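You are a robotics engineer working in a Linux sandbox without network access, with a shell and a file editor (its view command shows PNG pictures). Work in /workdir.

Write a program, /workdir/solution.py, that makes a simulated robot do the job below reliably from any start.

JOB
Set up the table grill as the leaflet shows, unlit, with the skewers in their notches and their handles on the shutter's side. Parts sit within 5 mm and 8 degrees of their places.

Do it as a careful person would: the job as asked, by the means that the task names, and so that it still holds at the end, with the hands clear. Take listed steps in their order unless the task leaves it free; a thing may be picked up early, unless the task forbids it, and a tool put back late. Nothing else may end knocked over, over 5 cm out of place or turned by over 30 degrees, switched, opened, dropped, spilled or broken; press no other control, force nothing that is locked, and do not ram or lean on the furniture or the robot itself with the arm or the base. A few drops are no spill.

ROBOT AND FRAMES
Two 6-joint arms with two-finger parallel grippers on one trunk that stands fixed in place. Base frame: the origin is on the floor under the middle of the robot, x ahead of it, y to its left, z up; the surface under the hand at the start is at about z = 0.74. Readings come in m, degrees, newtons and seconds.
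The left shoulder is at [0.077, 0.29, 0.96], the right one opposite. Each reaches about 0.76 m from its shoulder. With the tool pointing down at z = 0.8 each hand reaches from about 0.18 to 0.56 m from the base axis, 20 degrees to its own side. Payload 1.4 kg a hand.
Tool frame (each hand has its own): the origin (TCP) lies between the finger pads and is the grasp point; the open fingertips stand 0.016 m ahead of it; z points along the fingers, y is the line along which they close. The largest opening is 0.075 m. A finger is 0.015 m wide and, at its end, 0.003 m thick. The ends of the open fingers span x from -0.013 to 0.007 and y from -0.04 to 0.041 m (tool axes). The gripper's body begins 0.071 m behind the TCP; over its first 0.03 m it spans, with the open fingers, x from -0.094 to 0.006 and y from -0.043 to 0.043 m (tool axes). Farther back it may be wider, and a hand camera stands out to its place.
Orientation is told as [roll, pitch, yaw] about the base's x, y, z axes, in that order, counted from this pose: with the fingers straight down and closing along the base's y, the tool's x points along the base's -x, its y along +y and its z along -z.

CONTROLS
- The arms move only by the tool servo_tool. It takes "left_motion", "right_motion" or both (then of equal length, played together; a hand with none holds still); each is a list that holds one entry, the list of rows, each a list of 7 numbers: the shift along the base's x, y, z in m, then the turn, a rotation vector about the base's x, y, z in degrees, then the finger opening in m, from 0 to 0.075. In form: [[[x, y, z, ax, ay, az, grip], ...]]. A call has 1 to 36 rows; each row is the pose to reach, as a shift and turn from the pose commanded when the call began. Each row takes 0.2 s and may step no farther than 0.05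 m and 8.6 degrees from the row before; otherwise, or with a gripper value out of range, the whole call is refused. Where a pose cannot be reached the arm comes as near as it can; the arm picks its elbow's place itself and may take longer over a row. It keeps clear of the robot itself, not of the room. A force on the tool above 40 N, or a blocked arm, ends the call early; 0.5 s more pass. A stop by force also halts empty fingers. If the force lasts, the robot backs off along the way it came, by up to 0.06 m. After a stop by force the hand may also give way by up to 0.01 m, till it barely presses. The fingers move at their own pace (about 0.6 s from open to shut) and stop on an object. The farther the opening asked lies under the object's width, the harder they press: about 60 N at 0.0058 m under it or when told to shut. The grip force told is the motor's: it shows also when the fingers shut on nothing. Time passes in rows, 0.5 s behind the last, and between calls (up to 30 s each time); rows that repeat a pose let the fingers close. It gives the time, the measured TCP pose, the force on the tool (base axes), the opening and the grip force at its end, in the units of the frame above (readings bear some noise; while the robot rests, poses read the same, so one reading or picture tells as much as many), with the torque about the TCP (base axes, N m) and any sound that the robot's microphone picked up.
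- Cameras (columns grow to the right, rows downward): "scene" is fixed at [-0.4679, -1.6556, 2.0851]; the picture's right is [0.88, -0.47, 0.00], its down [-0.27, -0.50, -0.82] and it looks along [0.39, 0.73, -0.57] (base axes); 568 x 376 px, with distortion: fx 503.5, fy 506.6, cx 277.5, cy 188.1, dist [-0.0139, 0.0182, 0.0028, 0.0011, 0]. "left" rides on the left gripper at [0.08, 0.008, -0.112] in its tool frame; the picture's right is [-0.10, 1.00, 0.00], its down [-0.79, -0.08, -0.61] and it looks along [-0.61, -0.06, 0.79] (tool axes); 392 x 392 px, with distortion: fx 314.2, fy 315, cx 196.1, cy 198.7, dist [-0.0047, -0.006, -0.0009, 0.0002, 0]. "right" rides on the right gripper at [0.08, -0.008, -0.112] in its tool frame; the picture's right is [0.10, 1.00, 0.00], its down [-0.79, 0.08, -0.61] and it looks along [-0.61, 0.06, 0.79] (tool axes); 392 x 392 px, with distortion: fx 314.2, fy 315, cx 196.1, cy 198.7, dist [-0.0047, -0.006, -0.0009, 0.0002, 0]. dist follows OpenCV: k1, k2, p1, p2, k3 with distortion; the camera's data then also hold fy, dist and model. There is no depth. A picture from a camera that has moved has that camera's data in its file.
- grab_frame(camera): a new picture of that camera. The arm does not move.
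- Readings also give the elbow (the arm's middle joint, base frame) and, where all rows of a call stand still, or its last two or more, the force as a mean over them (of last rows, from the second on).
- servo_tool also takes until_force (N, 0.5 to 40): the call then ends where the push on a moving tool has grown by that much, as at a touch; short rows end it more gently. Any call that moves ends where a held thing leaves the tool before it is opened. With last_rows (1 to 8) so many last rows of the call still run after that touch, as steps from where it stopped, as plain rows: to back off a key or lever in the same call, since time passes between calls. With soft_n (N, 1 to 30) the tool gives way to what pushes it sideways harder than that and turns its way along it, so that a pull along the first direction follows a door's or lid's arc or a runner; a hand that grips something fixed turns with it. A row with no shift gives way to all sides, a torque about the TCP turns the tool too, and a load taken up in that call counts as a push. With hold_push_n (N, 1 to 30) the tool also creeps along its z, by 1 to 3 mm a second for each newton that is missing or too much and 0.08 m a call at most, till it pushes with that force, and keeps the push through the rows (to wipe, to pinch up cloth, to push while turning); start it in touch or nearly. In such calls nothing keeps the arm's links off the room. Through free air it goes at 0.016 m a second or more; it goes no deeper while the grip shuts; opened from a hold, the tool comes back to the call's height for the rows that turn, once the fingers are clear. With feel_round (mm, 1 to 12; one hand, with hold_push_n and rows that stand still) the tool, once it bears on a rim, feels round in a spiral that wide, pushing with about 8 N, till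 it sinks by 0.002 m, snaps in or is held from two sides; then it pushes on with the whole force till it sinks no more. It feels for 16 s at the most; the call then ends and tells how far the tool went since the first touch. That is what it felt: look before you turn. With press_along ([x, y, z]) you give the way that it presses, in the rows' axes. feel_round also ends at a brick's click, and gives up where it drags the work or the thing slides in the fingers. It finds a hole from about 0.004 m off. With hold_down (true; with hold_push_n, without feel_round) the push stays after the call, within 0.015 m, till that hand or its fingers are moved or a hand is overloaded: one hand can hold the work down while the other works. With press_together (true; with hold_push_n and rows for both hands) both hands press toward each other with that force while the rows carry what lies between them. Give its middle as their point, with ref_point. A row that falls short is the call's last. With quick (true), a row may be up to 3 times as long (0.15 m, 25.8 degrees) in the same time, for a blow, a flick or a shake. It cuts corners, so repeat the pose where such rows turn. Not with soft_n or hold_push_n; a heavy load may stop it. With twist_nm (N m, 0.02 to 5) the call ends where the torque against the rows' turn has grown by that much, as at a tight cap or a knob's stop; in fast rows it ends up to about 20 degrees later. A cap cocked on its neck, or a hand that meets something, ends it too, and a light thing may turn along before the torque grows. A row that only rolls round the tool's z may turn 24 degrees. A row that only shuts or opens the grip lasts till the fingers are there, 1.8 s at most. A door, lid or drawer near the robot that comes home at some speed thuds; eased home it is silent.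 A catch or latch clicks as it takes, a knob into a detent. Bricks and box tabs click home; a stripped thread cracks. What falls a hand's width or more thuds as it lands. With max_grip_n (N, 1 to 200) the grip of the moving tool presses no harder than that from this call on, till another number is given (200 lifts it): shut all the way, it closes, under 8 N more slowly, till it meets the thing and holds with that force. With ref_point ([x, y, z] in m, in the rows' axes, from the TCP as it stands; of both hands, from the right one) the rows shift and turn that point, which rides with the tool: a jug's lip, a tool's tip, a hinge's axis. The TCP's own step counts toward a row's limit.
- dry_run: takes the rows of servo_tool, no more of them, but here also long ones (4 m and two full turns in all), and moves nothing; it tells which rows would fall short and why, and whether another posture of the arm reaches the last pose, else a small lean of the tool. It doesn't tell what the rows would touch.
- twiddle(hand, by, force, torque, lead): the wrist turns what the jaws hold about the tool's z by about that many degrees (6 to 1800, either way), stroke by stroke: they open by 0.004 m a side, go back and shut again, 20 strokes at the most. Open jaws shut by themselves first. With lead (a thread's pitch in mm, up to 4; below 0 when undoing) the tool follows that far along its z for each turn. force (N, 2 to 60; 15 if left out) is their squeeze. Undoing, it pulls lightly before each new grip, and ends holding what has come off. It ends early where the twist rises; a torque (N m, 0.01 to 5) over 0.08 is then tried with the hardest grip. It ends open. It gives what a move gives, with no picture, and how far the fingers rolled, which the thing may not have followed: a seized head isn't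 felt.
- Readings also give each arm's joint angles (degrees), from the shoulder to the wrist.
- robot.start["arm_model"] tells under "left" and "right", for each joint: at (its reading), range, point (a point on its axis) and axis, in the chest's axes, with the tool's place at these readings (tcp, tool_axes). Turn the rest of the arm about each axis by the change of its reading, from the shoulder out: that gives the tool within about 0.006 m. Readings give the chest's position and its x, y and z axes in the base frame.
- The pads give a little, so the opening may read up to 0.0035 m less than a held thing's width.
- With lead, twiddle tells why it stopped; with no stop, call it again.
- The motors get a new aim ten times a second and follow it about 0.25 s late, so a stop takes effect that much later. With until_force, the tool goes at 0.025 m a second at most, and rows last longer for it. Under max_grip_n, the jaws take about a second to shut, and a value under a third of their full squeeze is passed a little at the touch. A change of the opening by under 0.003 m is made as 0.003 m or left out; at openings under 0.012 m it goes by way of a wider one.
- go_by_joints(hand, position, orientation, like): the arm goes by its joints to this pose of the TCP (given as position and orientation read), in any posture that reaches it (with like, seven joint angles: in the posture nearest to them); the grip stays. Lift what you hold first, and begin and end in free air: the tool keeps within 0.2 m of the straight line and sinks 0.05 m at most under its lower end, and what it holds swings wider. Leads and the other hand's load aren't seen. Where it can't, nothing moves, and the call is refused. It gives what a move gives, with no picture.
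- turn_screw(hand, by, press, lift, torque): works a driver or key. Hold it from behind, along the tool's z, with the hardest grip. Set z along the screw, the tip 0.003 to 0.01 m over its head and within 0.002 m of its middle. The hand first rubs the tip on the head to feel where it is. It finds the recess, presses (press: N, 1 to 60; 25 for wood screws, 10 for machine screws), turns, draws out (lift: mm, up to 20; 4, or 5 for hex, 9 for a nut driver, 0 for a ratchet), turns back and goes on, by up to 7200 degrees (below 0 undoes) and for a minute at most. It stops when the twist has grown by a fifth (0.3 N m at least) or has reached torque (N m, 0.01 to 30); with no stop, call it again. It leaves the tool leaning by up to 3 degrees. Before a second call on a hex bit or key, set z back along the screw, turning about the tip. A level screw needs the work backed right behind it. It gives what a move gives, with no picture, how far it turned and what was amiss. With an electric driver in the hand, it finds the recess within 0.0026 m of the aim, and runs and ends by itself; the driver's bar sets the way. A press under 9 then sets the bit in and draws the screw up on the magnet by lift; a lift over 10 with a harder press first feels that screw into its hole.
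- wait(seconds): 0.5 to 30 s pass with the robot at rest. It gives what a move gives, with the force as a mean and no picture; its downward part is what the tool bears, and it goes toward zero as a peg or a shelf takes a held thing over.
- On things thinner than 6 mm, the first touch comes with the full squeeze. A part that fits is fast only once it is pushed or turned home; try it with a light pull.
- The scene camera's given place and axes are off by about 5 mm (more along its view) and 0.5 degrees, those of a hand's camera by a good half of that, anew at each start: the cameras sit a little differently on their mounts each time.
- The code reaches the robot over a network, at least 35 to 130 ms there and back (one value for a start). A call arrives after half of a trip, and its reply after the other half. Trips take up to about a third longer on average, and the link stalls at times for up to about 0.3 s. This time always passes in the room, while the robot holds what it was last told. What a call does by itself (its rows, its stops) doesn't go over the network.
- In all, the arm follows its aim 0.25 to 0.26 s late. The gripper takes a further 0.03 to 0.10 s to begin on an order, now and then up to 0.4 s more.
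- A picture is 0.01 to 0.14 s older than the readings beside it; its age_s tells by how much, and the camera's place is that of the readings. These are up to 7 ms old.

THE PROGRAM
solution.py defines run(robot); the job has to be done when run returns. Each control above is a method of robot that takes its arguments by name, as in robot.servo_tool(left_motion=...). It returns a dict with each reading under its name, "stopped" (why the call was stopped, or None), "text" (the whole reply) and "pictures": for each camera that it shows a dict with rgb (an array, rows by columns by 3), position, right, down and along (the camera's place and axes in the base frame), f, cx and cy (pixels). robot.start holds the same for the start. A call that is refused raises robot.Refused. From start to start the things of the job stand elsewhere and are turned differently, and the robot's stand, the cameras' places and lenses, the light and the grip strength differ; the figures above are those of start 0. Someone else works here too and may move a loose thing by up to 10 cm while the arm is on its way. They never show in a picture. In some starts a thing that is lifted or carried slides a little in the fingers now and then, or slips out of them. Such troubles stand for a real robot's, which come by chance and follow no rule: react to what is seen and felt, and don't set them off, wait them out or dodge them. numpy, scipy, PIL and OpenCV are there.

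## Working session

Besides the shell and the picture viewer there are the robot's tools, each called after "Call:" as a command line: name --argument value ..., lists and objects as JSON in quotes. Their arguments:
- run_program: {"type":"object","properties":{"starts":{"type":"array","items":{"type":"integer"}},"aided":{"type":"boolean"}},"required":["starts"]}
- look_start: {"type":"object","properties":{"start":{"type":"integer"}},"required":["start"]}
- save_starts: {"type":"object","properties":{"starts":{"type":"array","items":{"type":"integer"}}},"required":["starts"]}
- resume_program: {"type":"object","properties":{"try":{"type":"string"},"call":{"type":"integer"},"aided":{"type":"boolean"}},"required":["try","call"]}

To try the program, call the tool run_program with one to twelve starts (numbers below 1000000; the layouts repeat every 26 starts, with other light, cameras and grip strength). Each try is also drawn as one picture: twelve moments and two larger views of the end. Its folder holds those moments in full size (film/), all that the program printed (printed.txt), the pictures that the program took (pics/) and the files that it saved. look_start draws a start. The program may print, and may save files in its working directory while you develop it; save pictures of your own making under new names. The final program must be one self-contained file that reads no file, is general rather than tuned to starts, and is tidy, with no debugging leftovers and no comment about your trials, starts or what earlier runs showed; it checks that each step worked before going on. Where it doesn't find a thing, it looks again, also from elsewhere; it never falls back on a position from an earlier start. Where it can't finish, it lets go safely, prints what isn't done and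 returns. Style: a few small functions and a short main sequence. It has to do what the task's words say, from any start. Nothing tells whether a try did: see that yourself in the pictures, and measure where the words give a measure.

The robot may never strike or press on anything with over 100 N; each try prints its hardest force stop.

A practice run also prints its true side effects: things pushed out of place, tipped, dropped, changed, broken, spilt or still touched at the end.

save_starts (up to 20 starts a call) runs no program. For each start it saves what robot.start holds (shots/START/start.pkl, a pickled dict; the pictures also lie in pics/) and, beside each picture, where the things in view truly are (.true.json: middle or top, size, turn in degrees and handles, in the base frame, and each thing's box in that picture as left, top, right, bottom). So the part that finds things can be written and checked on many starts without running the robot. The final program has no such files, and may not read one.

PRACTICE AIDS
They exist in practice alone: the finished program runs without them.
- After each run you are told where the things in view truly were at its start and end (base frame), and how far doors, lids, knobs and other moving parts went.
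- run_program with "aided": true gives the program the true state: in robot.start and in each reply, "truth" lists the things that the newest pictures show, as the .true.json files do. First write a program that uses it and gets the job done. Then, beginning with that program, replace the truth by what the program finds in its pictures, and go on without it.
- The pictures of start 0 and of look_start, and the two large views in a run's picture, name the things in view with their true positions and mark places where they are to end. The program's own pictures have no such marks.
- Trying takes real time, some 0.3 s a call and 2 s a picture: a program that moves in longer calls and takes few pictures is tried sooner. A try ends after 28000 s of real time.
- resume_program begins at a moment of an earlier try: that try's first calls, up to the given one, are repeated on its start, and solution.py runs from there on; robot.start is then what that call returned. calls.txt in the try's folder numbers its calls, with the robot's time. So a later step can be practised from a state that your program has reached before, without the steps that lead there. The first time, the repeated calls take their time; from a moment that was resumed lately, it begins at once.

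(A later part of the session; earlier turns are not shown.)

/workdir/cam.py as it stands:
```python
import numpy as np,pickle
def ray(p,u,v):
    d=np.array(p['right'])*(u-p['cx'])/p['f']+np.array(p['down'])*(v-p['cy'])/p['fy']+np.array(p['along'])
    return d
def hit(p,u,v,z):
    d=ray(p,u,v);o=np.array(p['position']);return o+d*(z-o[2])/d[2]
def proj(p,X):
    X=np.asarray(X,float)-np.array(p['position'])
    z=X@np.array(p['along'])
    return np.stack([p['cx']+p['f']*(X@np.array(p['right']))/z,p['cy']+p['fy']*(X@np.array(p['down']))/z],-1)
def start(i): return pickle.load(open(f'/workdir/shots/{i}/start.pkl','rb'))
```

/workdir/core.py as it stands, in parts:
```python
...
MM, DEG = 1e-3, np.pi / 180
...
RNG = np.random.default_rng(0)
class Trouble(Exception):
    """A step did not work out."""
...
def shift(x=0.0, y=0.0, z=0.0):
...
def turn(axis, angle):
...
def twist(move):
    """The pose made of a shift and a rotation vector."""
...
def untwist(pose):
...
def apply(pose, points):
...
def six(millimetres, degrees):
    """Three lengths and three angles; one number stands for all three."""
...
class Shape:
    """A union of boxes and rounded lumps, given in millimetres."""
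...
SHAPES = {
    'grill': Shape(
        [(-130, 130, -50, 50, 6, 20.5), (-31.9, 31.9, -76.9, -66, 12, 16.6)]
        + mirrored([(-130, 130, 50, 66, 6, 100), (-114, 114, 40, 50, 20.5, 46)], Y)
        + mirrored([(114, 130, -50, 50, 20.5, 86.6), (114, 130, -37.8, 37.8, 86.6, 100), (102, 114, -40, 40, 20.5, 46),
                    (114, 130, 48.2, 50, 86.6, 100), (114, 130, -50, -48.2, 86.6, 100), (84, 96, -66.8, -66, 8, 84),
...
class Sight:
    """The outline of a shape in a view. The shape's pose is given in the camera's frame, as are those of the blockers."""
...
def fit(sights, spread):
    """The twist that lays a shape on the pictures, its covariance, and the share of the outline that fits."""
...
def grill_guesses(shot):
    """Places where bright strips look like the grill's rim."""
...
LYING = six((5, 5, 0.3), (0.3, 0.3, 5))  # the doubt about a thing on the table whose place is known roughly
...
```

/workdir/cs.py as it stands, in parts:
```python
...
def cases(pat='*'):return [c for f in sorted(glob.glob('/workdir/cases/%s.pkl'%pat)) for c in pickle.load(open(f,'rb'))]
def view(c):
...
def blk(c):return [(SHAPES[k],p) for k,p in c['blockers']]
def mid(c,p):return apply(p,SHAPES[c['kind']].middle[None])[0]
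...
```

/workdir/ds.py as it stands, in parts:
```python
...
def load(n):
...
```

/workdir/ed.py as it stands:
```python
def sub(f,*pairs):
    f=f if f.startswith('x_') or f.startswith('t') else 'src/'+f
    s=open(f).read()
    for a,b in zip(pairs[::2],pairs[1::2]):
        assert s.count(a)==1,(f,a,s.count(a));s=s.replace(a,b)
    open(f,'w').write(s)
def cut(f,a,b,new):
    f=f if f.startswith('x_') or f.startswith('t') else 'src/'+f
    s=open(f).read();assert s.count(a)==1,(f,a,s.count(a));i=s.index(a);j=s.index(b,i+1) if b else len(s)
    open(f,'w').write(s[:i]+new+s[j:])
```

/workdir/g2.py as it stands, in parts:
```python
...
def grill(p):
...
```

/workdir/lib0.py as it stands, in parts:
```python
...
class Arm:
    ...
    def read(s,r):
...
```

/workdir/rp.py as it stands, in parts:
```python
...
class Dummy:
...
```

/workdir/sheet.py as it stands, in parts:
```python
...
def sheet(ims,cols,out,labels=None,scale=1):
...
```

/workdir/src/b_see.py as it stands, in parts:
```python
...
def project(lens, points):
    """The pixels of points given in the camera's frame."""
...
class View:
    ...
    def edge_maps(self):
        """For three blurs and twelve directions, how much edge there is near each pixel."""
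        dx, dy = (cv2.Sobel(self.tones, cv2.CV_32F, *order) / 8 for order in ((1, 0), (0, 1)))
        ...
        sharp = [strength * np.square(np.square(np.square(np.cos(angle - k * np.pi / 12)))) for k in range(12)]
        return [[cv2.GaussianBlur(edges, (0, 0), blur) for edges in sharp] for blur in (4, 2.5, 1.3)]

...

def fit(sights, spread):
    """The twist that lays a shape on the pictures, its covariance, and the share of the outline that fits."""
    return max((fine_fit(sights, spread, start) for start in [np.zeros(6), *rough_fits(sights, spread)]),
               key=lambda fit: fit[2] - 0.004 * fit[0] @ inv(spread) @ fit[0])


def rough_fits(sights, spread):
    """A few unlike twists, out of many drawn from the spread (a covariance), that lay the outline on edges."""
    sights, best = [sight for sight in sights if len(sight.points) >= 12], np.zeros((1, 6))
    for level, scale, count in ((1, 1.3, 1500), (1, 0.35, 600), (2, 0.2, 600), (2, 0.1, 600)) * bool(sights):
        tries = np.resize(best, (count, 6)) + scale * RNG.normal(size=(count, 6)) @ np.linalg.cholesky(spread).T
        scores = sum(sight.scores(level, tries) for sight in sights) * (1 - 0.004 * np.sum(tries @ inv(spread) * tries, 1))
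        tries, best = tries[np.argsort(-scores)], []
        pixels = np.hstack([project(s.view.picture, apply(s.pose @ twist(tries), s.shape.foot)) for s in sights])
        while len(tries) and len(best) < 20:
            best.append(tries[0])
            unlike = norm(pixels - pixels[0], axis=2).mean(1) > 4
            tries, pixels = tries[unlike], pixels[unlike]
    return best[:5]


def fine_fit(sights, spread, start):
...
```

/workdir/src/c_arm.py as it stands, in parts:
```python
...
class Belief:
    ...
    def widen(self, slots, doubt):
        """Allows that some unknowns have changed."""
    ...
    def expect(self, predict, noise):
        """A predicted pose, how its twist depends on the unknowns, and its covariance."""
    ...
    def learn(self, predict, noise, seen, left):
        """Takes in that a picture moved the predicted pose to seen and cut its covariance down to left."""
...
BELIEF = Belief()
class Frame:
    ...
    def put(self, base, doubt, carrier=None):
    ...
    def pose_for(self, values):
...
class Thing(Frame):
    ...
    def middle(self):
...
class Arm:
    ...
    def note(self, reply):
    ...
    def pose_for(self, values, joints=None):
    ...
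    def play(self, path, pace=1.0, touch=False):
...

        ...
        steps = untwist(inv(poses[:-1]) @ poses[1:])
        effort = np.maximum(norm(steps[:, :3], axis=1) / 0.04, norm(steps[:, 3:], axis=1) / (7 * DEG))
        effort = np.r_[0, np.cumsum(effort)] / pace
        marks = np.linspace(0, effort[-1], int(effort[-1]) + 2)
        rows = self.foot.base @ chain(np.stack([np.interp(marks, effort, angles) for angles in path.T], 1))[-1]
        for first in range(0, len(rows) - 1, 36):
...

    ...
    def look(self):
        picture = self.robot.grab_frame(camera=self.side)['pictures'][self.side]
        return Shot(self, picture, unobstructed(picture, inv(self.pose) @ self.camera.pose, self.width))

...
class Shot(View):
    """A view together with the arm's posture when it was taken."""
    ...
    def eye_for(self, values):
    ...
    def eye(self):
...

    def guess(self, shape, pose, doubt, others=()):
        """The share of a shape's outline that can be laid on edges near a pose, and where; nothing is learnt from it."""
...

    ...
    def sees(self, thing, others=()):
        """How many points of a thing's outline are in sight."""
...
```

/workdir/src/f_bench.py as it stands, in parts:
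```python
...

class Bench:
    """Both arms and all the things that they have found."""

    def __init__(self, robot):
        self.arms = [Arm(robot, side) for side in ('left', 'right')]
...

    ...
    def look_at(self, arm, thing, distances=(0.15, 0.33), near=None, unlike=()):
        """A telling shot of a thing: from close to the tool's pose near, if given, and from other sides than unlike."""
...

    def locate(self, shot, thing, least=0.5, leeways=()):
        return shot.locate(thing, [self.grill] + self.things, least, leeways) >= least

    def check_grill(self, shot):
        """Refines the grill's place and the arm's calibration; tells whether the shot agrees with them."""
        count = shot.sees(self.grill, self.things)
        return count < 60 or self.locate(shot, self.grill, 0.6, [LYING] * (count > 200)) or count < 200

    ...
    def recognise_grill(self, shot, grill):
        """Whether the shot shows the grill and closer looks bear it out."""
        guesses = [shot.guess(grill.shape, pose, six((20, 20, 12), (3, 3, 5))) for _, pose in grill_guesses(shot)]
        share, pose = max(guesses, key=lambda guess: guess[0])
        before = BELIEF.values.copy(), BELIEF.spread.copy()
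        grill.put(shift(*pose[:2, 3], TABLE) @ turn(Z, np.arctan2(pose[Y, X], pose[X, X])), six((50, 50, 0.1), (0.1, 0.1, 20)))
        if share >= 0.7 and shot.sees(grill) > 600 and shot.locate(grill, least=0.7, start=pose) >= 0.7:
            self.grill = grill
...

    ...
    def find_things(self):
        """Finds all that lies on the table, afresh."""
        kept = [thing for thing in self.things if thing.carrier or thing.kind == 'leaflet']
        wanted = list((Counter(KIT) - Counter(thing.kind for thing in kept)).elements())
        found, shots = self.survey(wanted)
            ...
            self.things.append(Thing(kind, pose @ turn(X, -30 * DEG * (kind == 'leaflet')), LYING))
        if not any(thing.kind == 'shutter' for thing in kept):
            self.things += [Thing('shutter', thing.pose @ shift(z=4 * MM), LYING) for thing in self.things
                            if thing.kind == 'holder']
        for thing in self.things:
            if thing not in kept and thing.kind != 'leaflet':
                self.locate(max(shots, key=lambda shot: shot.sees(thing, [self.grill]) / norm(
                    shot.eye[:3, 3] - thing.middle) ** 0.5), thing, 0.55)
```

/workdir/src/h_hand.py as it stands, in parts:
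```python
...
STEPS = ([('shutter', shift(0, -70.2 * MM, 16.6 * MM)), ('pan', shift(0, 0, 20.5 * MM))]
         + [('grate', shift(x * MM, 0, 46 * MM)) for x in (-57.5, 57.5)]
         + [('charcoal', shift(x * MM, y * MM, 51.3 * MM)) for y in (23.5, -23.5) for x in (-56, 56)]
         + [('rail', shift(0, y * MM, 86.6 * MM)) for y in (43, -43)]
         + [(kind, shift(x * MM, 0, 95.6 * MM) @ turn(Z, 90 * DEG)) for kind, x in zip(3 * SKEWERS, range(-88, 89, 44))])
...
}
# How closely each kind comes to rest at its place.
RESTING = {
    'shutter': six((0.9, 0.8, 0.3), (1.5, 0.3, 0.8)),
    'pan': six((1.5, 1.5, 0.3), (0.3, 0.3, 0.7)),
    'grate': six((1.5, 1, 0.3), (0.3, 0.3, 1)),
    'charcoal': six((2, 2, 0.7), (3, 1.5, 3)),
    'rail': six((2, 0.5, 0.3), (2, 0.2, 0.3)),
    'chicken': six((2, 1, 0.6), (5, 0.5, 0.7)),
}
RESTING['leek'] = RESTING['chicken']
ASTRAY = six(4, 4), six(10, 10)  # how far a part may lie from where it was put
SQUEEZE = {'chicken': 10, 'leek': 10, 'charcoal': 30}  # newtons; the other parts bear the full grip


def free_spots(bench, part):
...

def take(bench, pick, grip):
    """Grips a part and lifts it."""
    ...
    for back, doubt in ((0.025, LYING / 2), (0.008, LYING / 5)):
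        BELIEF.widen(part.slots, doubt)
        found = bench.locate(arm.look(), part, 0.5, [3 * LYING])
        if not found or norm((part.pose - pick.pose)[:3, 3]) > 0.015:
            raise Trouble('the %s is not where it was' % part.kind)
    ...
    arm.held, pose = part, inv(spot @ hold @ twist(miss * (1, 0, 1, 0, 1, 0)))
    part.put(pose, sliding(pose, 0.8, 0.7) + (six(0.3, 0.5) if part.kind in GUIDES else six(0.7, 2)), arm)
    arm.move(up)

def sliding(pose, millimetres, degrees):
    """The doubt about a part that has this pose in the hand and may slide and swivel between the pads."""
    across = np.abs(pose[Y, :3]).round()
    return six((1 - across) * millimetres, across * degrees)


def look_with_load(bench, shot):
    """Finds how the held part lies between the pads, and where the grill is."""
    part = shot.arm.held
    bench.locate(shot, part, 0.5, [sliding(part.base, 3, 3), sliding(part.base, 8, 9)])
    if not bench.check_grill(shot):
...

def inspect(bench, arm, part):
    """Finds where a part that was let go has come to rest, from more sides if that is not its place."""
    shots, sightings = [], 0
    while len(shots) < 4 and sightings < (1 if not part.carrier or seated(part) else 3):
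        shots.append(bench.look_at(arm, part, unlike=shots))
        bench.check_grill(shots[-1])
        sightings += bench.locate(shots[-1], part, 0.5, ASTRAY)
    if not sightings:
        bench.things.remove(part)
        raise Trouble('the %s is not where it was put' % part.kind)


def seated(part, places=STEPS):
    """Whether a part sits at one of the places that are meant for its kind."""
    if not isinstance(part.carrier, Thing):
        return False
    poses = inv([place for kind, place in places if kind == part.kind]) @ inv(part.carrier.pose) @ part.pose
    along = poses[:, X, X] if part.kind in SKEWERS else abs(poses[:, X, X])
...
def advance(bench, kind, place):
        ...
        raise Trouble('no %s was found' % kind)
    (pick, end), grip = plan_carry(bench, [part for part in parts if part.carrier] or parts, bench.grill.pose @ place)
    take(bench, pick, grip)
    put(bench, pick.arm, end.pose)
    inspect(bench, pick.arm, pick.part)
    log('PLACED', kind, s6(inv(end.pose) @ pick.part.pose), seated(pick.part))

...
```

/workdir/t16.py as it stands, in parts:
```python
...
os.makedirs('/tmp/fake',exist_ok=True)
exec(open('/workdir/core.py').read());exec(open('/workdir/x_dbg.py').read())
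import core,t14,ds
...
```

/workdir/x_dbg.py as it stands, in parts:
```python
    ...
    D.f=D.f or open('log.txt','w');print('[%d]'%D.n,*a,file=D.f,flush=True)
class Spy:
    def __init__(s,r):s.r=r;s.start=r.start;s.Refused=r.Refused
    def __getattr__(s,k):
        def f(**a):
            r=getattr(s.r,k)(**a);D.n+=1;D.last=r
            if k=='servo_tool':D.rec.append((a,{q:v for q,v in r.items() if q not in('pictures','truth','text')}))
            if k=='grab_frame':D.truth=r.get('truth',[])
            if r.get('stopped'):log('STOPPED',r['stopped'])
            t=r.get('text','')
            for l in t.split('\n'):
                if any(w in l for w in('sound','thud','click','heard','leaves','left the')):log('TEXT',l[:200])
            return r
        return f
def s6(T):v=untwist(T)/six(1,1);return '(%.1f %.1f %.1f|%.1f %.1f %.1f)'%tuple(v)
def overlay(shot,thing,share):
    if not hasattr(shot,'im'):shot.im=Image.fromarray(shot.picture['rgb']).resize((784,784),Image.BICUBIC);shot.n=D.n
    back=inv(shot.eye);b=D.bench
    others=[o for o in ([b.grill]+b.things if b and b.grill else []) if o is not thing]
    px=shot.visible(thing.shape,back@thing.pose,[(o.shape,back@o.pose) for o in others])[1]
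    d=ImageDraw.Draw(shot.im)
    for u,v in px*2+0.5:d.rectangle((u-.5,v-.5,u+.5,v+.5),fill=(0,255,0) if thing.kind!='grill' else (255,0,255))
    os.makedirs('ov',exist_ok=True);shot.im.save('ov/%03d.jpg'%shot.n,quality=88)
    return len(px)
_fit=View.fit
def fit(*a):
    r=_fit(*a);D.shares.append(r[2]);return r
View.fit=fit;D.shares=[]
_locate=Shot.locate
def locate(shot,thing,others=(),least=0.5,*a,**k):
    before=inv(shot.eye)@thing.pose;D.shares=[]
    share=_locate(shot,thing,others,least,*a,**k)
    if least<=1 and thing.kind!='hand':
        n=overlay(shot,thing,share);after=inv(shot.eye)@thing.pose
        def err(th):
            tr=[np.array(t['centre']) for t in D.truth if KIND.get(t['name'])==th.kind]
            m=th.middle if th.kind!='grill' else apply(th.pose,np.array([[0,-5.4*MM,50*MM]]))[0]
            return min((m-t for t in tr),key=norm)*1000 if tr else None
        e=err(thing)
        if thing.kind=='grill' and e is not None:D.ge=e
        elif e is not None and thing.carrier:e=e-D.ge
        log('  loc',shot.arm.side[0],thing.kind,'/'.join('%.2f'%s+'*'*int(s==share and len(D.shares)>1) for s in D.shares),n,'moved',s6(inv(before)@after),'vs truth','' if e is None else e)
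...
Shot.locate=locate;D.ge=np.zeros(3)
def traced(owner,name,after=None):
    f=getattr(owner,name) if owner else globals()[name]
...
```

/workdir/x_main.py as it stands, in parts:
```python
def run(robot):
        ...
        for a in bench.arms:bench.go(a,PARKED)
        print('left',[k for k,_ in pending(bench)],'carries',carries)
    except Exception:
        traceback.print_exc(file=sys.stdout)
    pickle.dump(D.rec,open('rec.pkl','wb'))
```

```bash
cd /workdir; python - <<'E'
import json,glob
for s in (0,14):
  for f in sorted(glob.glob('shots/%d/pics/*scene*.true.json'%s))[:1]:
    j=json.load(open(f))
    for t in (j if isinstance(j,list) else j['things']):
        if any(k in t['name'] for k in('grill','leek','shutter')):print(t)
E
cat truth.py; cat runs/016_start7/printed.txt | cut -c1-300 | tail; ls runs/016_start7/pics | tail -3
```

```text
{'name': 'vent shutter', 'centre': [0.251, 0.286, 0.766], 'size': [0.056, 0.006, 0.045], 'yaw': -91.0, 'tilt': 0, 'foot_top_z': [0.744, 0.789], 'box': [218, 169, 224, 181]}
{'name': 'leek skewer', 'centre': [0.484, 0.276, 0.754], 'size': [0.027, 0.166, 0.021], 'yaw': 0.0, 'tilt': 0, 'foot_top_z': [0.744, 0.765], 'box': [258, 159, 264, 168]}
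{'name': 'leek skewer', 'centre': [0.532, 0.276, 0.754], 'size': [0.027, 0.166, 0.021], 'yaw': 0.0, 'tilt': 0, 'foot_top_z': [0.744, 0.765]}
{'name': 'clay table grill', 'centre': [0.46, 0.013, 0.79], 'size': [0.26, 0.143, 0.1], 'yaw': -90.0, 'tilt': 0, 'foot_top_z': [0.74, 0.84], 'box': [262, 166, 315, 215]}
{'name': 'shutter holder', 'centre': [0.251, 0.286, 0.748], 'size': [0.072, 0.032, 0.016], 'yaw': -91.0, 'tilt': 0, 'foot_top_z': [0.74, 0.756], 'box': [216, 174, 227, 185]}
{'name': 'vent shutter', 'centre': [0.044, 0.477, 0.766], 'size': [0.056, 0.006, 0.045], 'yaw': -40.0, 'tilt': 0, 'foot_top_z': [0.744, 0.789]}
{'name': 'leek skewer', 'centre': [0.194, 0.645, 0.754], 'size': [0.027, 0.166, 0.021], 'yaw': -130.0, 'tilt': 0, 'foot_top_z': [0.744, 0.765], 'box': [235, 95, 268, 124]}
{'name': 'leek skewer', 'centre': [0.319, 0.674, 0.75], 'size': [0.027, 0.166, 0.021], 'yaw': -126.0, 'tilt': 0, 'foot_top_z': [0.74, 0.761], 'box': [276, 96, 315, 124]}
{'name': 'shutter holder', 'centre': [0.044, 0.477, 0.748], 'size': [0.072, 0.032, 0.016], 'yaw': -40.0, 'tilt': 0, 'foot_top_z': [0.74, 0.756]}
import json,glob
def things(i):
    T={}
    for c in ['scene','left','right']:
        for t in json.load(open(f'/workdir/shots/{i}/pics/000_{c}.true.json'))['things']:
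            T[(t['name'],tuple(t['centre']))]=t
    return list(T.values())
198 the fingers did not get round the charcoal
left [] carries 18
544_left.png
549_left.json
549_left.png
```

View /workdir/runs/016_start7/film.png

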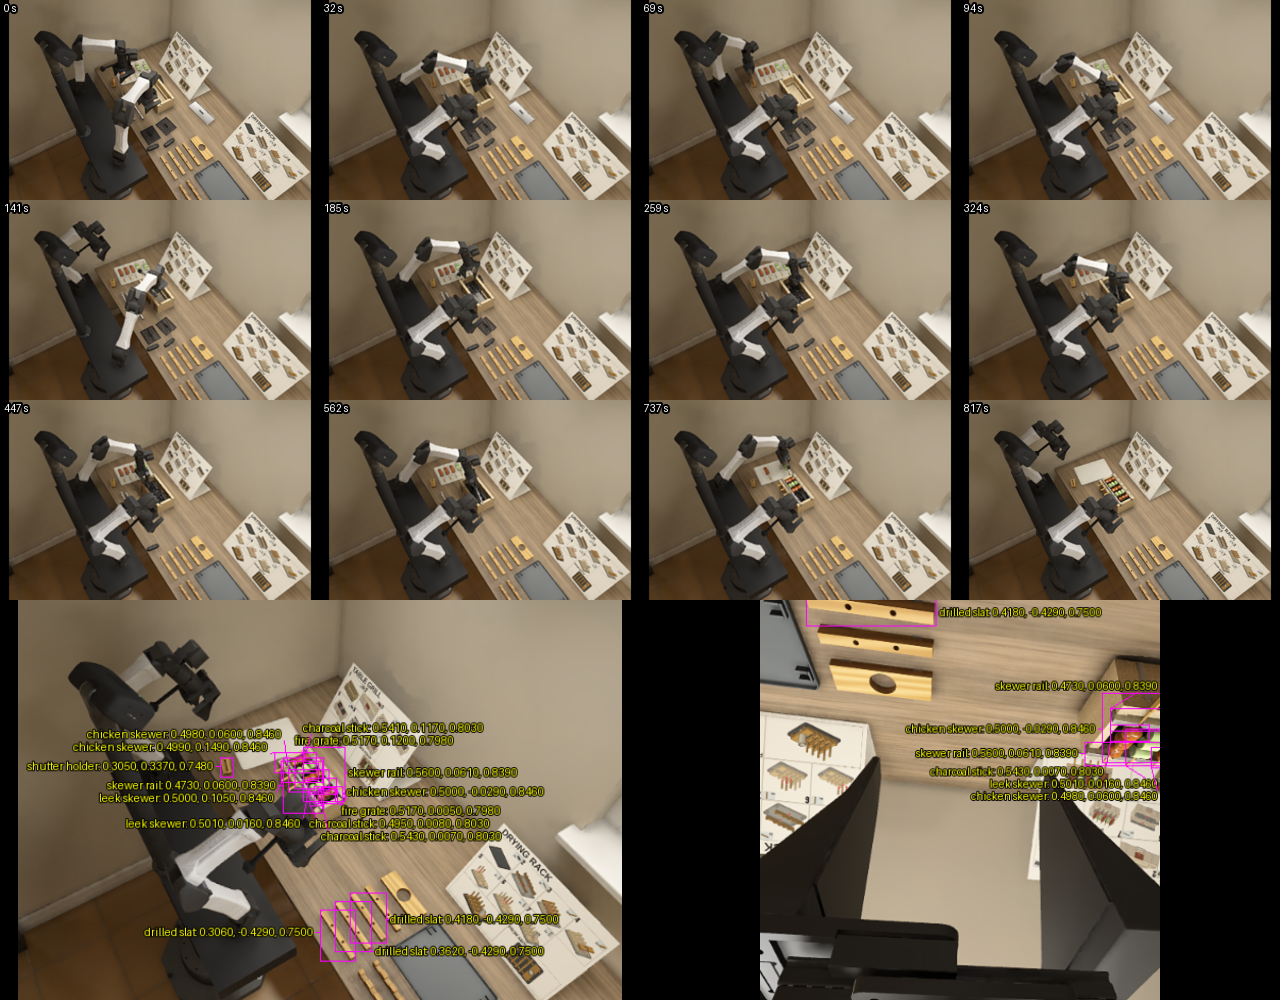

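```bash
cd /workdir; python - <<'E'
import glob
from PIL import Image
from sheet import sheet
fs=sorted(glob.glob('/workdir/runs/016_start7/pics/*_left.png'))[-3:]+sorted(glob.glob('/workdir/runs/016_start2/pics/*_left.png'))[-1:]
sheet([Image.open(f).resize((700,700),Image.LANCZOS) for f in fs[1:]],3,'/workdir/view/a.png',[f[-12:] for f in fs[1:]])
E
```

```text
(no output)
```

View /workdir/view/a.png

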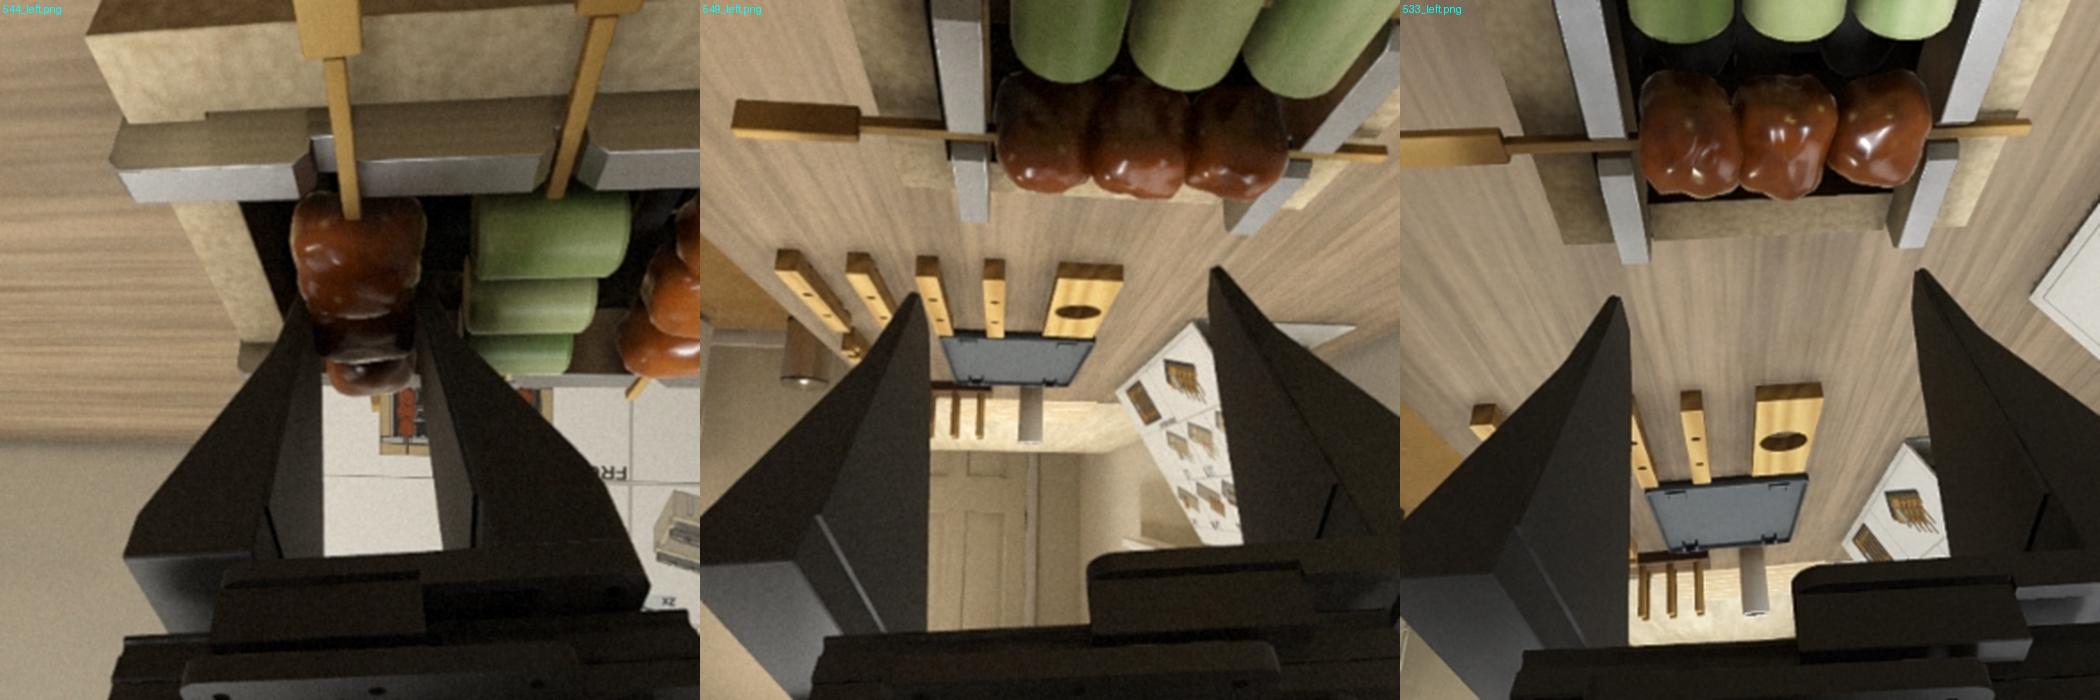

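```bash
cd /workdir; cat > u4.py <<'E'
from cs import *
H=SHAPES['holder'];both=Shape(np.r_[H.boxes/MM,SHAPES['shutter'].boxes/MM+[[0,0],[0,0],[4,4]]],step=2.5)
for c in cases():
    if c['stage']!='take' or c['kind']!='shutter' or c['carrier']!='NoneType':continue
    v=view(c);o=[]
    for S,b in((H,[(SHAPES['shutter'],c['after'])]),(both,[])):
        out=[]
        for k in range(5):
            p=c['after']@shift(z=-4*MM)@twist(RNG.normal(size=6)*six((5,5,1),(.3,.3,4)));sp=c['spread']+np.diag(LYING**2)
            bb=[(s,p@shift(z=4*MM)) for s,_ in b]+[x for x in blk(c) if x[0] is not H]
            m,l,s=fit([Sight(v,S,p,bb)],sp);out.append(np.r_[s*100,(mid(c,p@twist(m)@shift(z=4*MM))-mid(c,c['after']))@c['after'][:3,:3]*1000])
        out=np.array(out);o.append('%s sd %s'%(np.median(out,0),out.std(0)[1:]))
    print(c['start'],c['n'],*o)
E
export OMP_NUM_THREADS=1; python u4.py | sed 's/  */ /g'
```

```text
0 38 [98.3 -1.3 -0.2 0.7] sd [0.3 0. 1.1] [95.2 -1.1 -0.1 0.5] sd [0.1 0. 0.3]
0 40 [97.2 -0.3 0.1 0.4] sd [0.1 0.1 0.4] [94.3 -0.5 0.2 0.8] sd [0.1 0. 0.3]
12 62 [98.3 -1.4 0.2 1.4] sd [0.1 0. 0.4] [96.2 -1.6 0.2 1.9] sd [0.1 0. 0.4]
12 64 [84.1 -1.6 0. 1.5] sd [0.2 0.1 0.7] [89.8 -1.5 0.2 1.7] sd [0.1 0. 0.3]
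14 38 [97.2 5.2 -1.1 0.8] sd [0.1 0. 0.3] [89.5 5. -1.2 0.9] sd [0. 0.2 0.2]
14 40 [94.1 5.2 -0.1 -0.1] sd [0.1 0.1 0.7] [91.9 5.2 0. -0.3] sd [0.1 0.2 0.6]
2 36 [97. -1.5 0.1 0.4] sd [0.1 0. 0.3] [94. -0.7 -0.1 -2. ] sd [0.3 0.1 0.9]
2 38 [93.3 -0.2 -0.1 0.8] sd [0.1 0.1 0.1] [95.9 0. -0. 0.1] sd [0.1 0. 0.3]
3 42 [92.1 -0.1 0.7 0.2] sd [0.3 0.1 0.8] [96.4 -0.5 0.9 1.4] sd [0.3 0.1 0.7]
3 44 [96.7 -0.4 0.5 0.4] sd [0.2 0.1 0.6] [95.2 -0.4 0.5 0.6] sd [0.1 0. 0.2]
4 36 [94.7 0.5 -0.1 1.8] sd [0.5 0.1 1.7] [92. -0.4 0. -1.2] sd [0.2 0. 0.4]
4 38 [90.1 -0.2 0.4 0.3] sd [0.2 0.2 0.6] [89.7 -0.8 0.3 -1.4] sd [0.2 0.1 0.6]
6 36 [84.8 5.1 -5.3 2.4] sd [0.5 0.1 1.8] [88.6 5.7 -5.4 1. ] sd [0.1 0. 0.4]
6 38 [76. 4.6 -7.8 -0.1] sd [0.2 0.5 0.6] [85.6 4.6 -7.6 0.4] sd [0.4 0.1 1. ]
6 74 [91.4 4.7 -0.9 0.7] sd [0.2 0.1 0.7] [84.7 5.4 -1.3 -1.2] sd [0.2 0.4 0.5]
6 76 [90.5 5. -1.2 0.1] sd [0.6 0.4 1.2] [76.8 5.4 -1. -0.5] sd [0.2 0. 0.6]
7 38 [94.3 0.4 -0.3 -1.3] sd [0.4 0.1 1.5] [92.1 0.7 -0.3 -1.7] sd [0.1 0.1 0.2]
7 40 [93.7 0.2 -0.5 -0.3] sd [0.5 0.2 1.6] [92.3 0.5 -0.4 -1. ] sd [0.1 0. 0.3]
```

```bash
cd /workdir; cp -r src /tmp/src_016b; python - <<'E'
from ed import sub,cut
sub('b_see.py','"""For three blurs and twelve directions','"""For two blurs and twelve directions','for blur in (4, 2.5, 1.3)]','for blur in (2.5, 1.3)]',
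 '((1, 1.3, 1500), (1, 0.35, 600), (2, 0.2, 600), (2, 0.1, 600))','((0, 1.3, 1500), (0, 0.35, 600), (1, 0.2, 600), (1, 0.1, 600))')
cut('b_see.py','def fit(sights, spread):','def rough_fits','''def fit(sights, spread):
    """The twist that lays a shape on the pictures, its covariance, and the share of the outline that fits."""
    return max((fine_fit(sights, spread, start) for start in [np.zeros(6), *rough_fits(sights, spread)]),
               key=lambda fit: fit[2] - 0.004 * fit[0] @ inv(spread) @ fit[0])


def fit_with_leeway(sights, spread, leeways):
    """A fit, and by which of the leeways it takes the shape to have moved: by none, unless that fits clearly better."""
    best, merit = None, -1
    for rank, leeway in enumerate((np.zeros(6), *leeways)):
        if merit < 1 - 0.08 * rank:
            move, left, share = fit(sights, spread + np.diag(leeway ** 2))
            if share - 0.08 * rank > merit:
                best, merit = (move, left, share, leeway), share - 0.08 * rank
    return best


''')
sub('c_arm.py',
'''        effort = np.maximum(norm(steps[:, :3], axis=1) / 0.04, norm(steps[:, 3:], axis=1) / (7 * DEG))
        effort = np.r_[0, np.cumsum(effort)] / pace
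        marks = np.linspace(0, effort[-1], int(effort[-1]) + 2)
''','''        effort = np.c_[norm(steps[:, :3], axis=1) / 0.04, norm(steps[:, 3:], axis=1) / (7 * DEG), abs(np.diff(path, axis=0)) / (9 * DEG)]
        effort = np.r_[0, np.cumsum(effort.max(1))] / pace
        marks = np.linspace(0, effort[-1], int(effort[-1]) + 2)
        marks = np.r_[marks, marks[-1], marks[-1]]  # the last rows let the arm come to rest
''',
'''        picture = self.robot.grab_frame(camera=self.side)['pictures'][self.side]
''','''        reply = self.robot.grab_frame(camera=self.side)
        self.note(reply)
        picture = reply['pictures'][self.side]
''')
cut('c_arm.py','    def guess(self',None,'''    def sight(self, thing, others=(), pose=None):
        """What the others leave in view of a thing's outline, at its own pose or at another."""
        back = inv(self.eye)
        blockers = [(other.shape, back @ other.pose) for other in others if other is not thing]
        return Sight(self, thing.shape, back @ (thing.pose if pose is None else pose), blockers)

    def locate(self, thing, others=(), least=0.5, leeways=(), start=None):
        """The share of a thing's outline that can be laid on edges; if that is enough, the belief learns from it."""
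        def predict(values):
            return inv(self.eye_for(values)) @ thing.pose_for(values)
        noise, sights = six(0.3, 0.1), [self.sight(thing, others)]
        pose, _, spread = BELIEF.expect(predict, noise)
        if start is None:
            move, left, share, leeway = fit_with_leeway(sights, spread, leeways)
        else:
            (move, left, share), leeway = fine_fit(sights, spread, untwist(inv(thing.pose) @ start)), np.zeros(6)
        if share >= least:
            BELIEF.widen(thing.slots, leeway)
            BELIEF.learn(predict, noise, pose @ twist(move), left)
        return share
''')
sub('f_bench.py',
'''    def locate(self, shot, thing, least=0.5, leeways=()):
        return shot.locate(thing, [self.grill] + self.things, least, leeways) >= least
''','''    def sight(self, shot, thing, pose=None):
        return shot.sight(thing, [self.grill] + self.things, pose)

    def locate(self, shot, thing, least=0.5, leeways=()):
        return shot.locate(thing, [self.grill] + self.things, least, leeways) >= least
''',
'count = shot.sees(self.grill, self.things)','count = len(self.sight(shot, self.grill).points)',
'''        guesses = [shot.guess(grill.shape, pose, six((20, 20, 12), (3, 3, 5))) for _, pose in grill_guesses(shot)]
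        share, pose = max(guesses, key=lambda guess: guess[0])
        before = BELIEF.values.copy(), BELIEF.spread.copy()
''','''        spread = np.diag(six((20, 20, 12), (3, 3, 5)) ** 2)
        guesses = [(*fit([shot.sight(grill, pose=pose)], spread), pose) for _, pose in grill_guesses(shot)]
        move, _, share, pose = max(guesses, key=lambda guess: guess[2])
        pose, before = pose @ twist(move), (BELIEF.values.copy(), BELIEF.spread.copy())
''','shot.sees(grill) > 600','len(shot.sight(grill).points) > 600',
'''        kept = [thing for thing in self.things if thing.carrier or thing.kind == 'leaflet']
''','''        kept = [thing for thing in self.things if thing.carrier is self.grill or thing.kind == 'leaflet']
''')
cut('f_bench.py',"        if not any(thing.kind == 'shutter'",None,'''        for thing in self.things:
            if thing not in kept and thing.kind != 'leaflet':
                self.locate(max(shots, key=lambda shot: len(shot.sight(thing, [self.grill]).points) / norm(
                    shot.eye[:3, 3] - thing.middle) ** 0.5), thing, 0.55)
        if not any(thing.kind == 'shutter' for thing in kept):
            self.things += [Thing('shutter', shift(z=4 * MM), RESTING['shutter'], thing) for thing in self.things
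                            if thing.kind == 'holder']
''')
s=open('src/h_hand.py').read();i=s.index('# How closely each kind');j=s.index('ASTRAY =')
open('src/h_hand.py','w').write(s[:i]+s[j:])
sub('f_bench.py','''roughly


class Bench''','''roughly
# How closely each kind comes to rest at its place.
RESTING = {
    'shutter': six((0.9, 0.8, 0.3), (1.5, 0.3, 0.8)),
    'pan': six((1.5, 1.5, 0.3), (0.3, 0.3, 0.7)),
    'grate': six((1.5, 1, 0.3), (0.3, 0.3, 1)),
    'charcoal': six((3, 3, 0.4), (4, 0.7, 3)),
    'rail': six((2, 0.5, 0.3), (2, 0.2, 0.3)),
    'chicken': six((2, 1, 0.5), (5, 0.4, 0.7)),
}
RESTING['leek'] = RESTING['chicken']


class Bench''')
sub('h_hand.py',
'''        BELIEF.widen(part.slots, doubt)
        found = bench.locate(arm.look(), part, 0.5, [3 * LYING])
        if not found or''','''        if not find_again(bench, arm.look(), part, doubt) or''',
'''def take(bench''','''def find_again(bench, shot, part, doubt):
    """Whether a shot shows a part near where it was. The shutter is told best by its holder."""
    if part.carrier is bench.grill:
        return bench.check_grill(shot) and bench.locate(shot, part, 0.5, ASTRAY)
    thing = part.carrier or part
    BELIEF.widen(thing.slots, doubt)
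    return bench.locate(shot, thing, 0.5, [3 * LYING]) and (thing is part or bench.locate(shot, part))


def take(bench''',
'sliding(pose, 0.8, 0.7) + (six(0.3, 0.5)','sliding(pose, 1, 0.7) + (six(0.3, 0.5)',
'''    """The doubt about a part that has this pose in the hand and may slide and swivel between the pads."""
    across = np.abs(pose[Y, :3]).round()
    return six((1 - across) * millimetres, across * degrees)
''','''    """The doubt about a part that has this pose in the hand and may slide and swivel between the pads.

    Depth gets little of it: the camera can hardly tell it.
    """
    axes = np.abs(pose[:3, :3]).round()
    return six(axes[X] * millimetres + axes[Z] * millimetres / 4, axes[Y] * degrees)
''','[sliding(part.base, 3, 3), sliding(part.base, 8, 9)]','[sliding(part.base, 3, 4), sliding(part.base, 6, 12)]',
"    if not isinstance(part.carrier, Thing):\n","    if getattr(part.carrier, 'kind', None) != 'grill':\n",
'[part for part in parts if part.carrier] or parts','[part for part in parts if part.carrier is bench.grill] or parts',
'''    inspect(bench, pick.arm, pick.part)
''','''    if pick.part.carrier:
        inspect(bench, pick.arm, pick.part)
''')
cut('h_hand.py','def inspect','def seated','''def inspect(bench, arm, part):
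    """Finds where a part has come to rest in the grill, from more sides if that does not seem to be its place."""
    place, shots, sights = part.base, [], []
    for _ in range(4):
        shots.append(bench.look_at(arm, part, unlike=shots))
        if bench.check_grill(shots[-1]):
            sights.append(bench.sight(shots[-1], part, bench.grill.pose @ place))
            move, left, share, _ = fit_with_leeway(sights, np.diag(RESTING[part.kind] ** 2), ASTRAY)
            log('  inspect', part.kind, '%.2f' % share, s6(twist(move)))
            part.put(place @ twist(move), np.sqrt(np.diag(left)) + six(0.5, 0.3), bench.grill)
            if seated(part) and share > 0.85 - 0.1 * len(sights) or len(sights) >= 3 and share > 0.55:
                return
    bench.things.remove(part)
    raise Trouble('the %s is not where it was put' % part.kind)


''')
# harness
cut('x_dbg.py','class Spy','def traced','''class Spy:
    def __init__(s,r):s.r=r;s.start=r.start;s.Refused=r.Refused
    def __getattr__(s,k):
        def f(**a):
            r=getattr(s.r,k)(**a);D.n+=1;D.last=r
            D.rec.append((a,{q:v for q,v in r.items() if q not in('pictures','text')}))
            if k=='grab_frame':
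                D.truth=r.get('truth',[])
                for t in D.truth:
                    if KIND.get(t['name'])=='grill':D.G=shift(*t['centre'])@turn(Z,t['yaw']*DEG)@shift(0,5.45*MM,-.05)
            if r.get('stopped'):log('STOPPED',r['stopped'])
            for l in r.get('text','').split('\\n'):
                if any(w in l for w in('sound','thud','click','heard')):log('TEXT',l[:200])
            return r
        return f
D.G=None
def s6(T):v=untwist(T)/six(1,1);return '(%.1f %.1f %.1f|%.1f %.1f %.1f)'%tuple(v)
def overlay(shot,thing):
    if not hasattr(shot,'im'):shot.im=Image.fromarray(shot.picture['rgb']).resize((784,784),Image.BICUBIC);shot.n=D.n
    b=D.bench;s=shot.sight(thing,[b.grill]+b.things if b and b.grill else []);px=project(shot.picture,apply(s.pose,s.points))
    d=ImageDraw.Draw(shot.im)
    for u,v in px*2+0.5:d.rectangle((u-.5,v-.5,u+.5,v+.5),fill=(0,255,0) if thing.kind!='grill' else (255,0,255))
    os.makedirs('ov',exist_ok=True);shot.im.save('ov/%03d.jpg'%shot.n,quality=88)
    return len(px)
def true_of(th):
    """the nearest true thing of that kind: its middle in the true grill's frame, and its record"""
    b=D.bench
    if D.G is None or not b.grill:return None
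    m=apply(inv(b.grill.pose),th.middle[None])[0]
    tr=[(apply(inv(D.G),np.array([t['centre']]))[0],t) for t in D.truth if KIND.get(t['name'])==th.kind]
    return min(tr,key=lambda p:norm(p[0]-m)) if tr else None
def err(th):
    t=true_of(th)
    if t is None:return ''
    if th.kind=='grill':return (th.pose-D.G)[:3,3]*1000
    return '%s tilt %d'%((apply(inv(D.bench.grill.pose),th.middle[None])[0]-t[0])*1000,t[1]['tilt'])
def off_place(p,t):
    k=KIND[t['name']];d,pl=min(((p-apply(pl,SHAPES[k].middle[None])[0],pl) for kk,pl in STEPS if kk==k),key=lambda d:norm(d[0]))
    if k=='grate':d=d+pl[:3,3]*(1.5/57.5,0,0)
    return d*1000,(t['yaw']-np.arctan2(D.G[Y,X],D.G[X,X])/DEG+90)%180-90,t['tilt']
def truly(th):
    t=true_of(th)
    return '' if t is None else 'TRUE %s yaw %.0f tilt %.0f'%off_place(*t)
_fit=fit
def fit(*a):
    r=_fit(*a);D.shares.append(r[2]);return r
D.shares=[]
_locate=Shot.locate
def locate(shot,thing,others=(),least=0.5,*a,**k):
    before=inv(shot.eye)@thing.pose;D.shares=[]
    share=_locate(shot,thing,others,least,*a,**k)
    if thing.kind!='hand':
        n=overlay(shot,thing);after=inv(shot.eye)@thing.pose
        log('  loc',shot.arm.side[0],thing.kind,'/'.join('%.2f'%s+'*'*int(s==share and len(D.shares)>1) for s in D.shares),n,'moved',s6(inv(before)@after),'vs truth',err(thing))
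    return share
Shot.locate=locate
_fwl=fit_with_leeway
def fit_with_leeway(sights,*a):
    D.shares=[];D.sights=sights;return _fwl(sights,*a)
_inspect=inspect
def inspect(bench,arm,part):
    try:_inspect(bench,arm,part)
    finally:
        for s in D.sights:
            if s.shape is part.shape:overlay(s.view,part)
        log('  inspected',part.kind,'/'.join('%.2f'%s for s in D.shares),'err',err(part),truly(part))
_let_go=let_go
def let_go(bench,arm,*a):
    log('  before release',truly(arm.held));return _let_go(bench,arm,*a)
def verdict(robot):
    """true offsets of what shows at the end"""
    seen={}
    for c in('scene','left','right'):
        robot.grab_frame(camera=c)
        for t in D.truth:seen[t['name'],tuple(t['centre'])]=t
    out=[]
    for t in seen.values():
        if KIND.get(t['name']) in dict(STEPS):
            d,yaw,tilt=off_place(apply(inv(D.G),np.array([t['centre']]))[0],t);log('END',KIND[t['name']],d,'yaw %.0f tilt %.0f'%(yaw,tilt))
            out.append('%s %.1f'%(KIND[t['name']][:4],norm(d))+(' %d/%d'%(yaw,tilt) if max(abs(yaw),tilt)>4 else ''))
    print(len(out),'seen;',', '.join(sorted(o for o in out if float(o.split()[1])>3 or '/' in o)))
''')
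sub('x_main.py',"carries)\n","carries)\n        if D.G is not None:verdict(robot)\n")
E
python build.py x_dbg.py x_main.py; cat t16.py
```

```text
# offline run with a perfect robot and the true layout
import sys,os,time
os.makedirs('/tmp/fake',exist_ok=True)
exec(open('/workdir/core.py').read());exec(open('/workdir/x_dbg.py').read())
import core,t14,ds
from cam import start
class Fake:
    class Refused(Exception):pass
    def __init__(s,n):
        s.start=start(n);s.r={k:v for k,v in s.start.items()};s.width=0.01
    def grab_frame(s,camera):return s.start
    def servo_tool(s,**k):
        for side in('left','right'):
            if side+'_motion' in k:
                rows=np.array(k[side+'_motion'][0]);d=np.diff(np.vstack([0*rows[0],rows]),axis=0)
                assert len(rows)<=36 and norm(d[:,:3],axis=1).max()<=.05
                R=Rotation.from_rotvec(np.vstack([[0,0,0],rows[:,3:6]]),degrees=True);assert (R[1:]*R[:-1].inv()).magnitude().max()<8.6*DEG
                s.r[side+'_position']=s.r[side+'_position']+rows[-1,:3]
                s.r[side+'_orientation']=(R[-1]*Rotation.from_euler('xyz',s.r[side+'_orientation'],degrees=True)).as_euler('xyz',degrees=True)
                s.r[side+'_gripper_width']=max(rows[-1,6],s.width)
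        return dict(s.r,stopped=None)
Shot.locate=lambda *a,**k:1.0
_take=take
def take(bench,pick,grip):
    R.width=grips(pick.part.kind)[2][grip];out.append('%s %s%.1f'%(pick.part.kind[:3],pick.arm.side[0],pick.least[grip]));_take(bench,pick,grip)
_ch=cheapest
def cheapest(plans,*a):
    r=_ch(plans,*a);D.cost=r[0];return r
_pc=plan_carry
def plan_carry(*a):
    r=_pc(*a);out.append('|%.1f'%D.cost);return r
def layout(n):
    if n in ds.NS:return ds.load(n)[1],t14.LEAF[n]
if __name__=='__main__':
  for n in map(int,sys.argv[1:]):
    os.chdir('/workdir');R=Fake(n);BELIEF.__init__();T,leaf=layout(n);b=Bench(Spy(R));out=[];t0=time.time();os.chdir('/tmp/fake')
    for k,p in T:
        t=Thing(k,p,LYING)
        if k=='grill':b.grill=t
        else:b.things.append(t)
    b.things.append(Thing('leaflet',b.grill.pose@shift(*leaf)@turn(X,-30*DEG),LYING))
    for _ in range(24):
        if not pending(b):break
        kind,place=pending(b)[0]
        try:advance(b,kind,place)
        except Trouble as e:
            part=next((a.held for a in b.arms if a.held),None) or [t for t in b.things if t.kind==kind and not seated(t)][0]
            out.append('[%s %.2f %.2f]'%(e,*part.middle[:2]));part.put(place,LYING,b.grill)
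            for a in b.arms:a.held=None
    print(n,round(time.time()-t0),' '.join(out),flush=True)
```

```bash
cd /workdir; export OMP_NUM_THREADS=1; python - <<'E'
from ed import sub
sub('t16.py',"Shot.locate=lambda *a,**k:1.0\n","Shot.locate=lambda *a,**k:1.0\nfit_with_leeway=lambda s,sp,l:(setattr(D,'sights',[]),(np.zeros(6),sp,1.0,0))[1]\n")
E
python t16.py 0; cat > /tmp/chk.py <<'E'
import sys;sys.path.insert(0,'/workdir')
from rp import *
b=Bench(Dummy());print(b.arms[0].camera.pose[:3,3])
E
python /tmp/chk.py
```

```text
[0.2 0.1 1.1]Traceback (most recent call last):
  File "/workdir/t16.py", line 37, in <module>
    os.chdir('/workdir');R=Fake(n);BELIEF.__init__();T,leaf=layout(n);b=Bench(Spy(R));out=[];t0=time.time();os.chdir('/tmp/fake')
                                                     ^^^^^^
TypeError: cannot unpack non-iterable NoneType object
```

```bash
cd /workdir; export OMP_NUM_THREADS=1; cat ds.py; grep -n LEAF t14.py | cut -c1-400; python -c "
import ds;print(ds.NS)"; ls shots; python t16.py 2
```

```text
from core import *
import pickle,glob
from sheet import sheet
from pg import draw
np.set_printoptions(precision=3,suppress=True,linewidth=170)
KIND={'ash pan':'pan','fire grate':'grate','charcoal stick':'charcoal','vent shutter':'shutter','skewer rail':'rail','chicken skewer':'chicken','leek skewer':'leek','clay table grill':'grill','shutter holder':'holder','skewer platter':'platter'}
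def tpose(t):
    T=shift(t['centre'][0],t['centre'][1],t['foot_top_z'][0])@turn(Z,t['yaw']*DEG);k=KIND[t['name']]
    if k=='grill':return T@shift(0,5.4*MM)
    if k in('chicken','leek'):return T@turn(Z,90*DEG)@shift(0.017)
    return T
def load(n):
    L=pickle.load(open(sorted(glob.glob(f'/workdir/runs/0[01]?_start{n}/log.pkl'))[-1],'rb'));T={}
    for l in L:
        for t in l['truth']:
            if t['name'] in KIND:T[(t['name'],tuple(t['centre']))]=(KIND[t['name']],tpose(t))
    return L,list(T.values())
NS=[14,1,2,3,4,5,8,12,13,22,23,11]
5:LEAF={14:(-.015,.194),2:(.09,.206),4:(.057,.197),8:(-.018,.185),13:(.027,.215),23:(.03,.218),1:(-.069,.188),3:(.018,.209),5:(.057,.215),12:(-.033,.221),22:(-.003,.218),11:(.051,.218)}
14:    b.things.append(Thing('leaflet',b.grill.pose@shift(*LEAF[n])@turn(X,-30*DEG),LYING))
[14, 1, 2, 3, 4, 5, 8, 12, 13, 22, 23, 11]
0
1
10
11
12
13
14
15
16
17
18
19
2
20
21
22
23
24
25
26
27
3
4
5
6
7
8
9
2 26 |1.6 shu l0.0 [something is in the way to the shutter 0.27 0.32] |0.9 pan r0.9 [something is in the way to the pan 0.57 -0.20] |0.1 gra l0.1 [something is in the way to the grate 0.28 -0.16] |0.3 gra r0.3 [something is in the way to the grate 0.43 -0.16] |2.3 cha l0.4 [something is in the way to the charcoal 0.28 -0.29] |2.4 cha r0.2 [something is in the way to the charcoal 0.40 -0.28] |2.3 cha l0.4 [something is in the way to the charcoal 0.36 0.12] |2.6 cha l0.5 [something is in the way to the charcoal 0.35 0.02] |0.2 rai l0.0 [something is in the way to the rail 0.27 0.06] |0.1 rai l0.0 [something is in the way to the rail 0.32 0.07] |0.0 chi l0.0 [something is in the way to the chicken 0.37 0.37] |0.0 lee l0.0 [something is in the way to the leek 0.51 0.34] |0.0 chi l0.0 [something is in the way to the chicken 0.42 0.36] |2.7 lee l2.4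 [something is in the way to the leek 0.60 0.17] |0.2 chi l0.1 [something is in the way to the chicken 0.46 0.35]
```

```bash
cd /workdir; export OMP_NUM_THREADS=1; sed -i 's/def grab_frame(s,camera):return s.start/def grab_frame(s,camera):return s.r/' t16.py; python t16.py 2
```

```text
2 57 |1.6 shu l0.0 |0.9 pan r0.9 |0.1 gra l0.1 |0.3 gra r0.3 |2.3 cha l0.4 |2.4 cha r0.2 |2.9 cha l1.1 |4.0 cha r1.1 |0.2 rai l0.0 |0.1 rai l0.0 |0.0 chi l0.0 |0.0 lee l0.0 |0.0 chi l0.0 |2.7 lee l2.4 |0.2 chi l0.1
```

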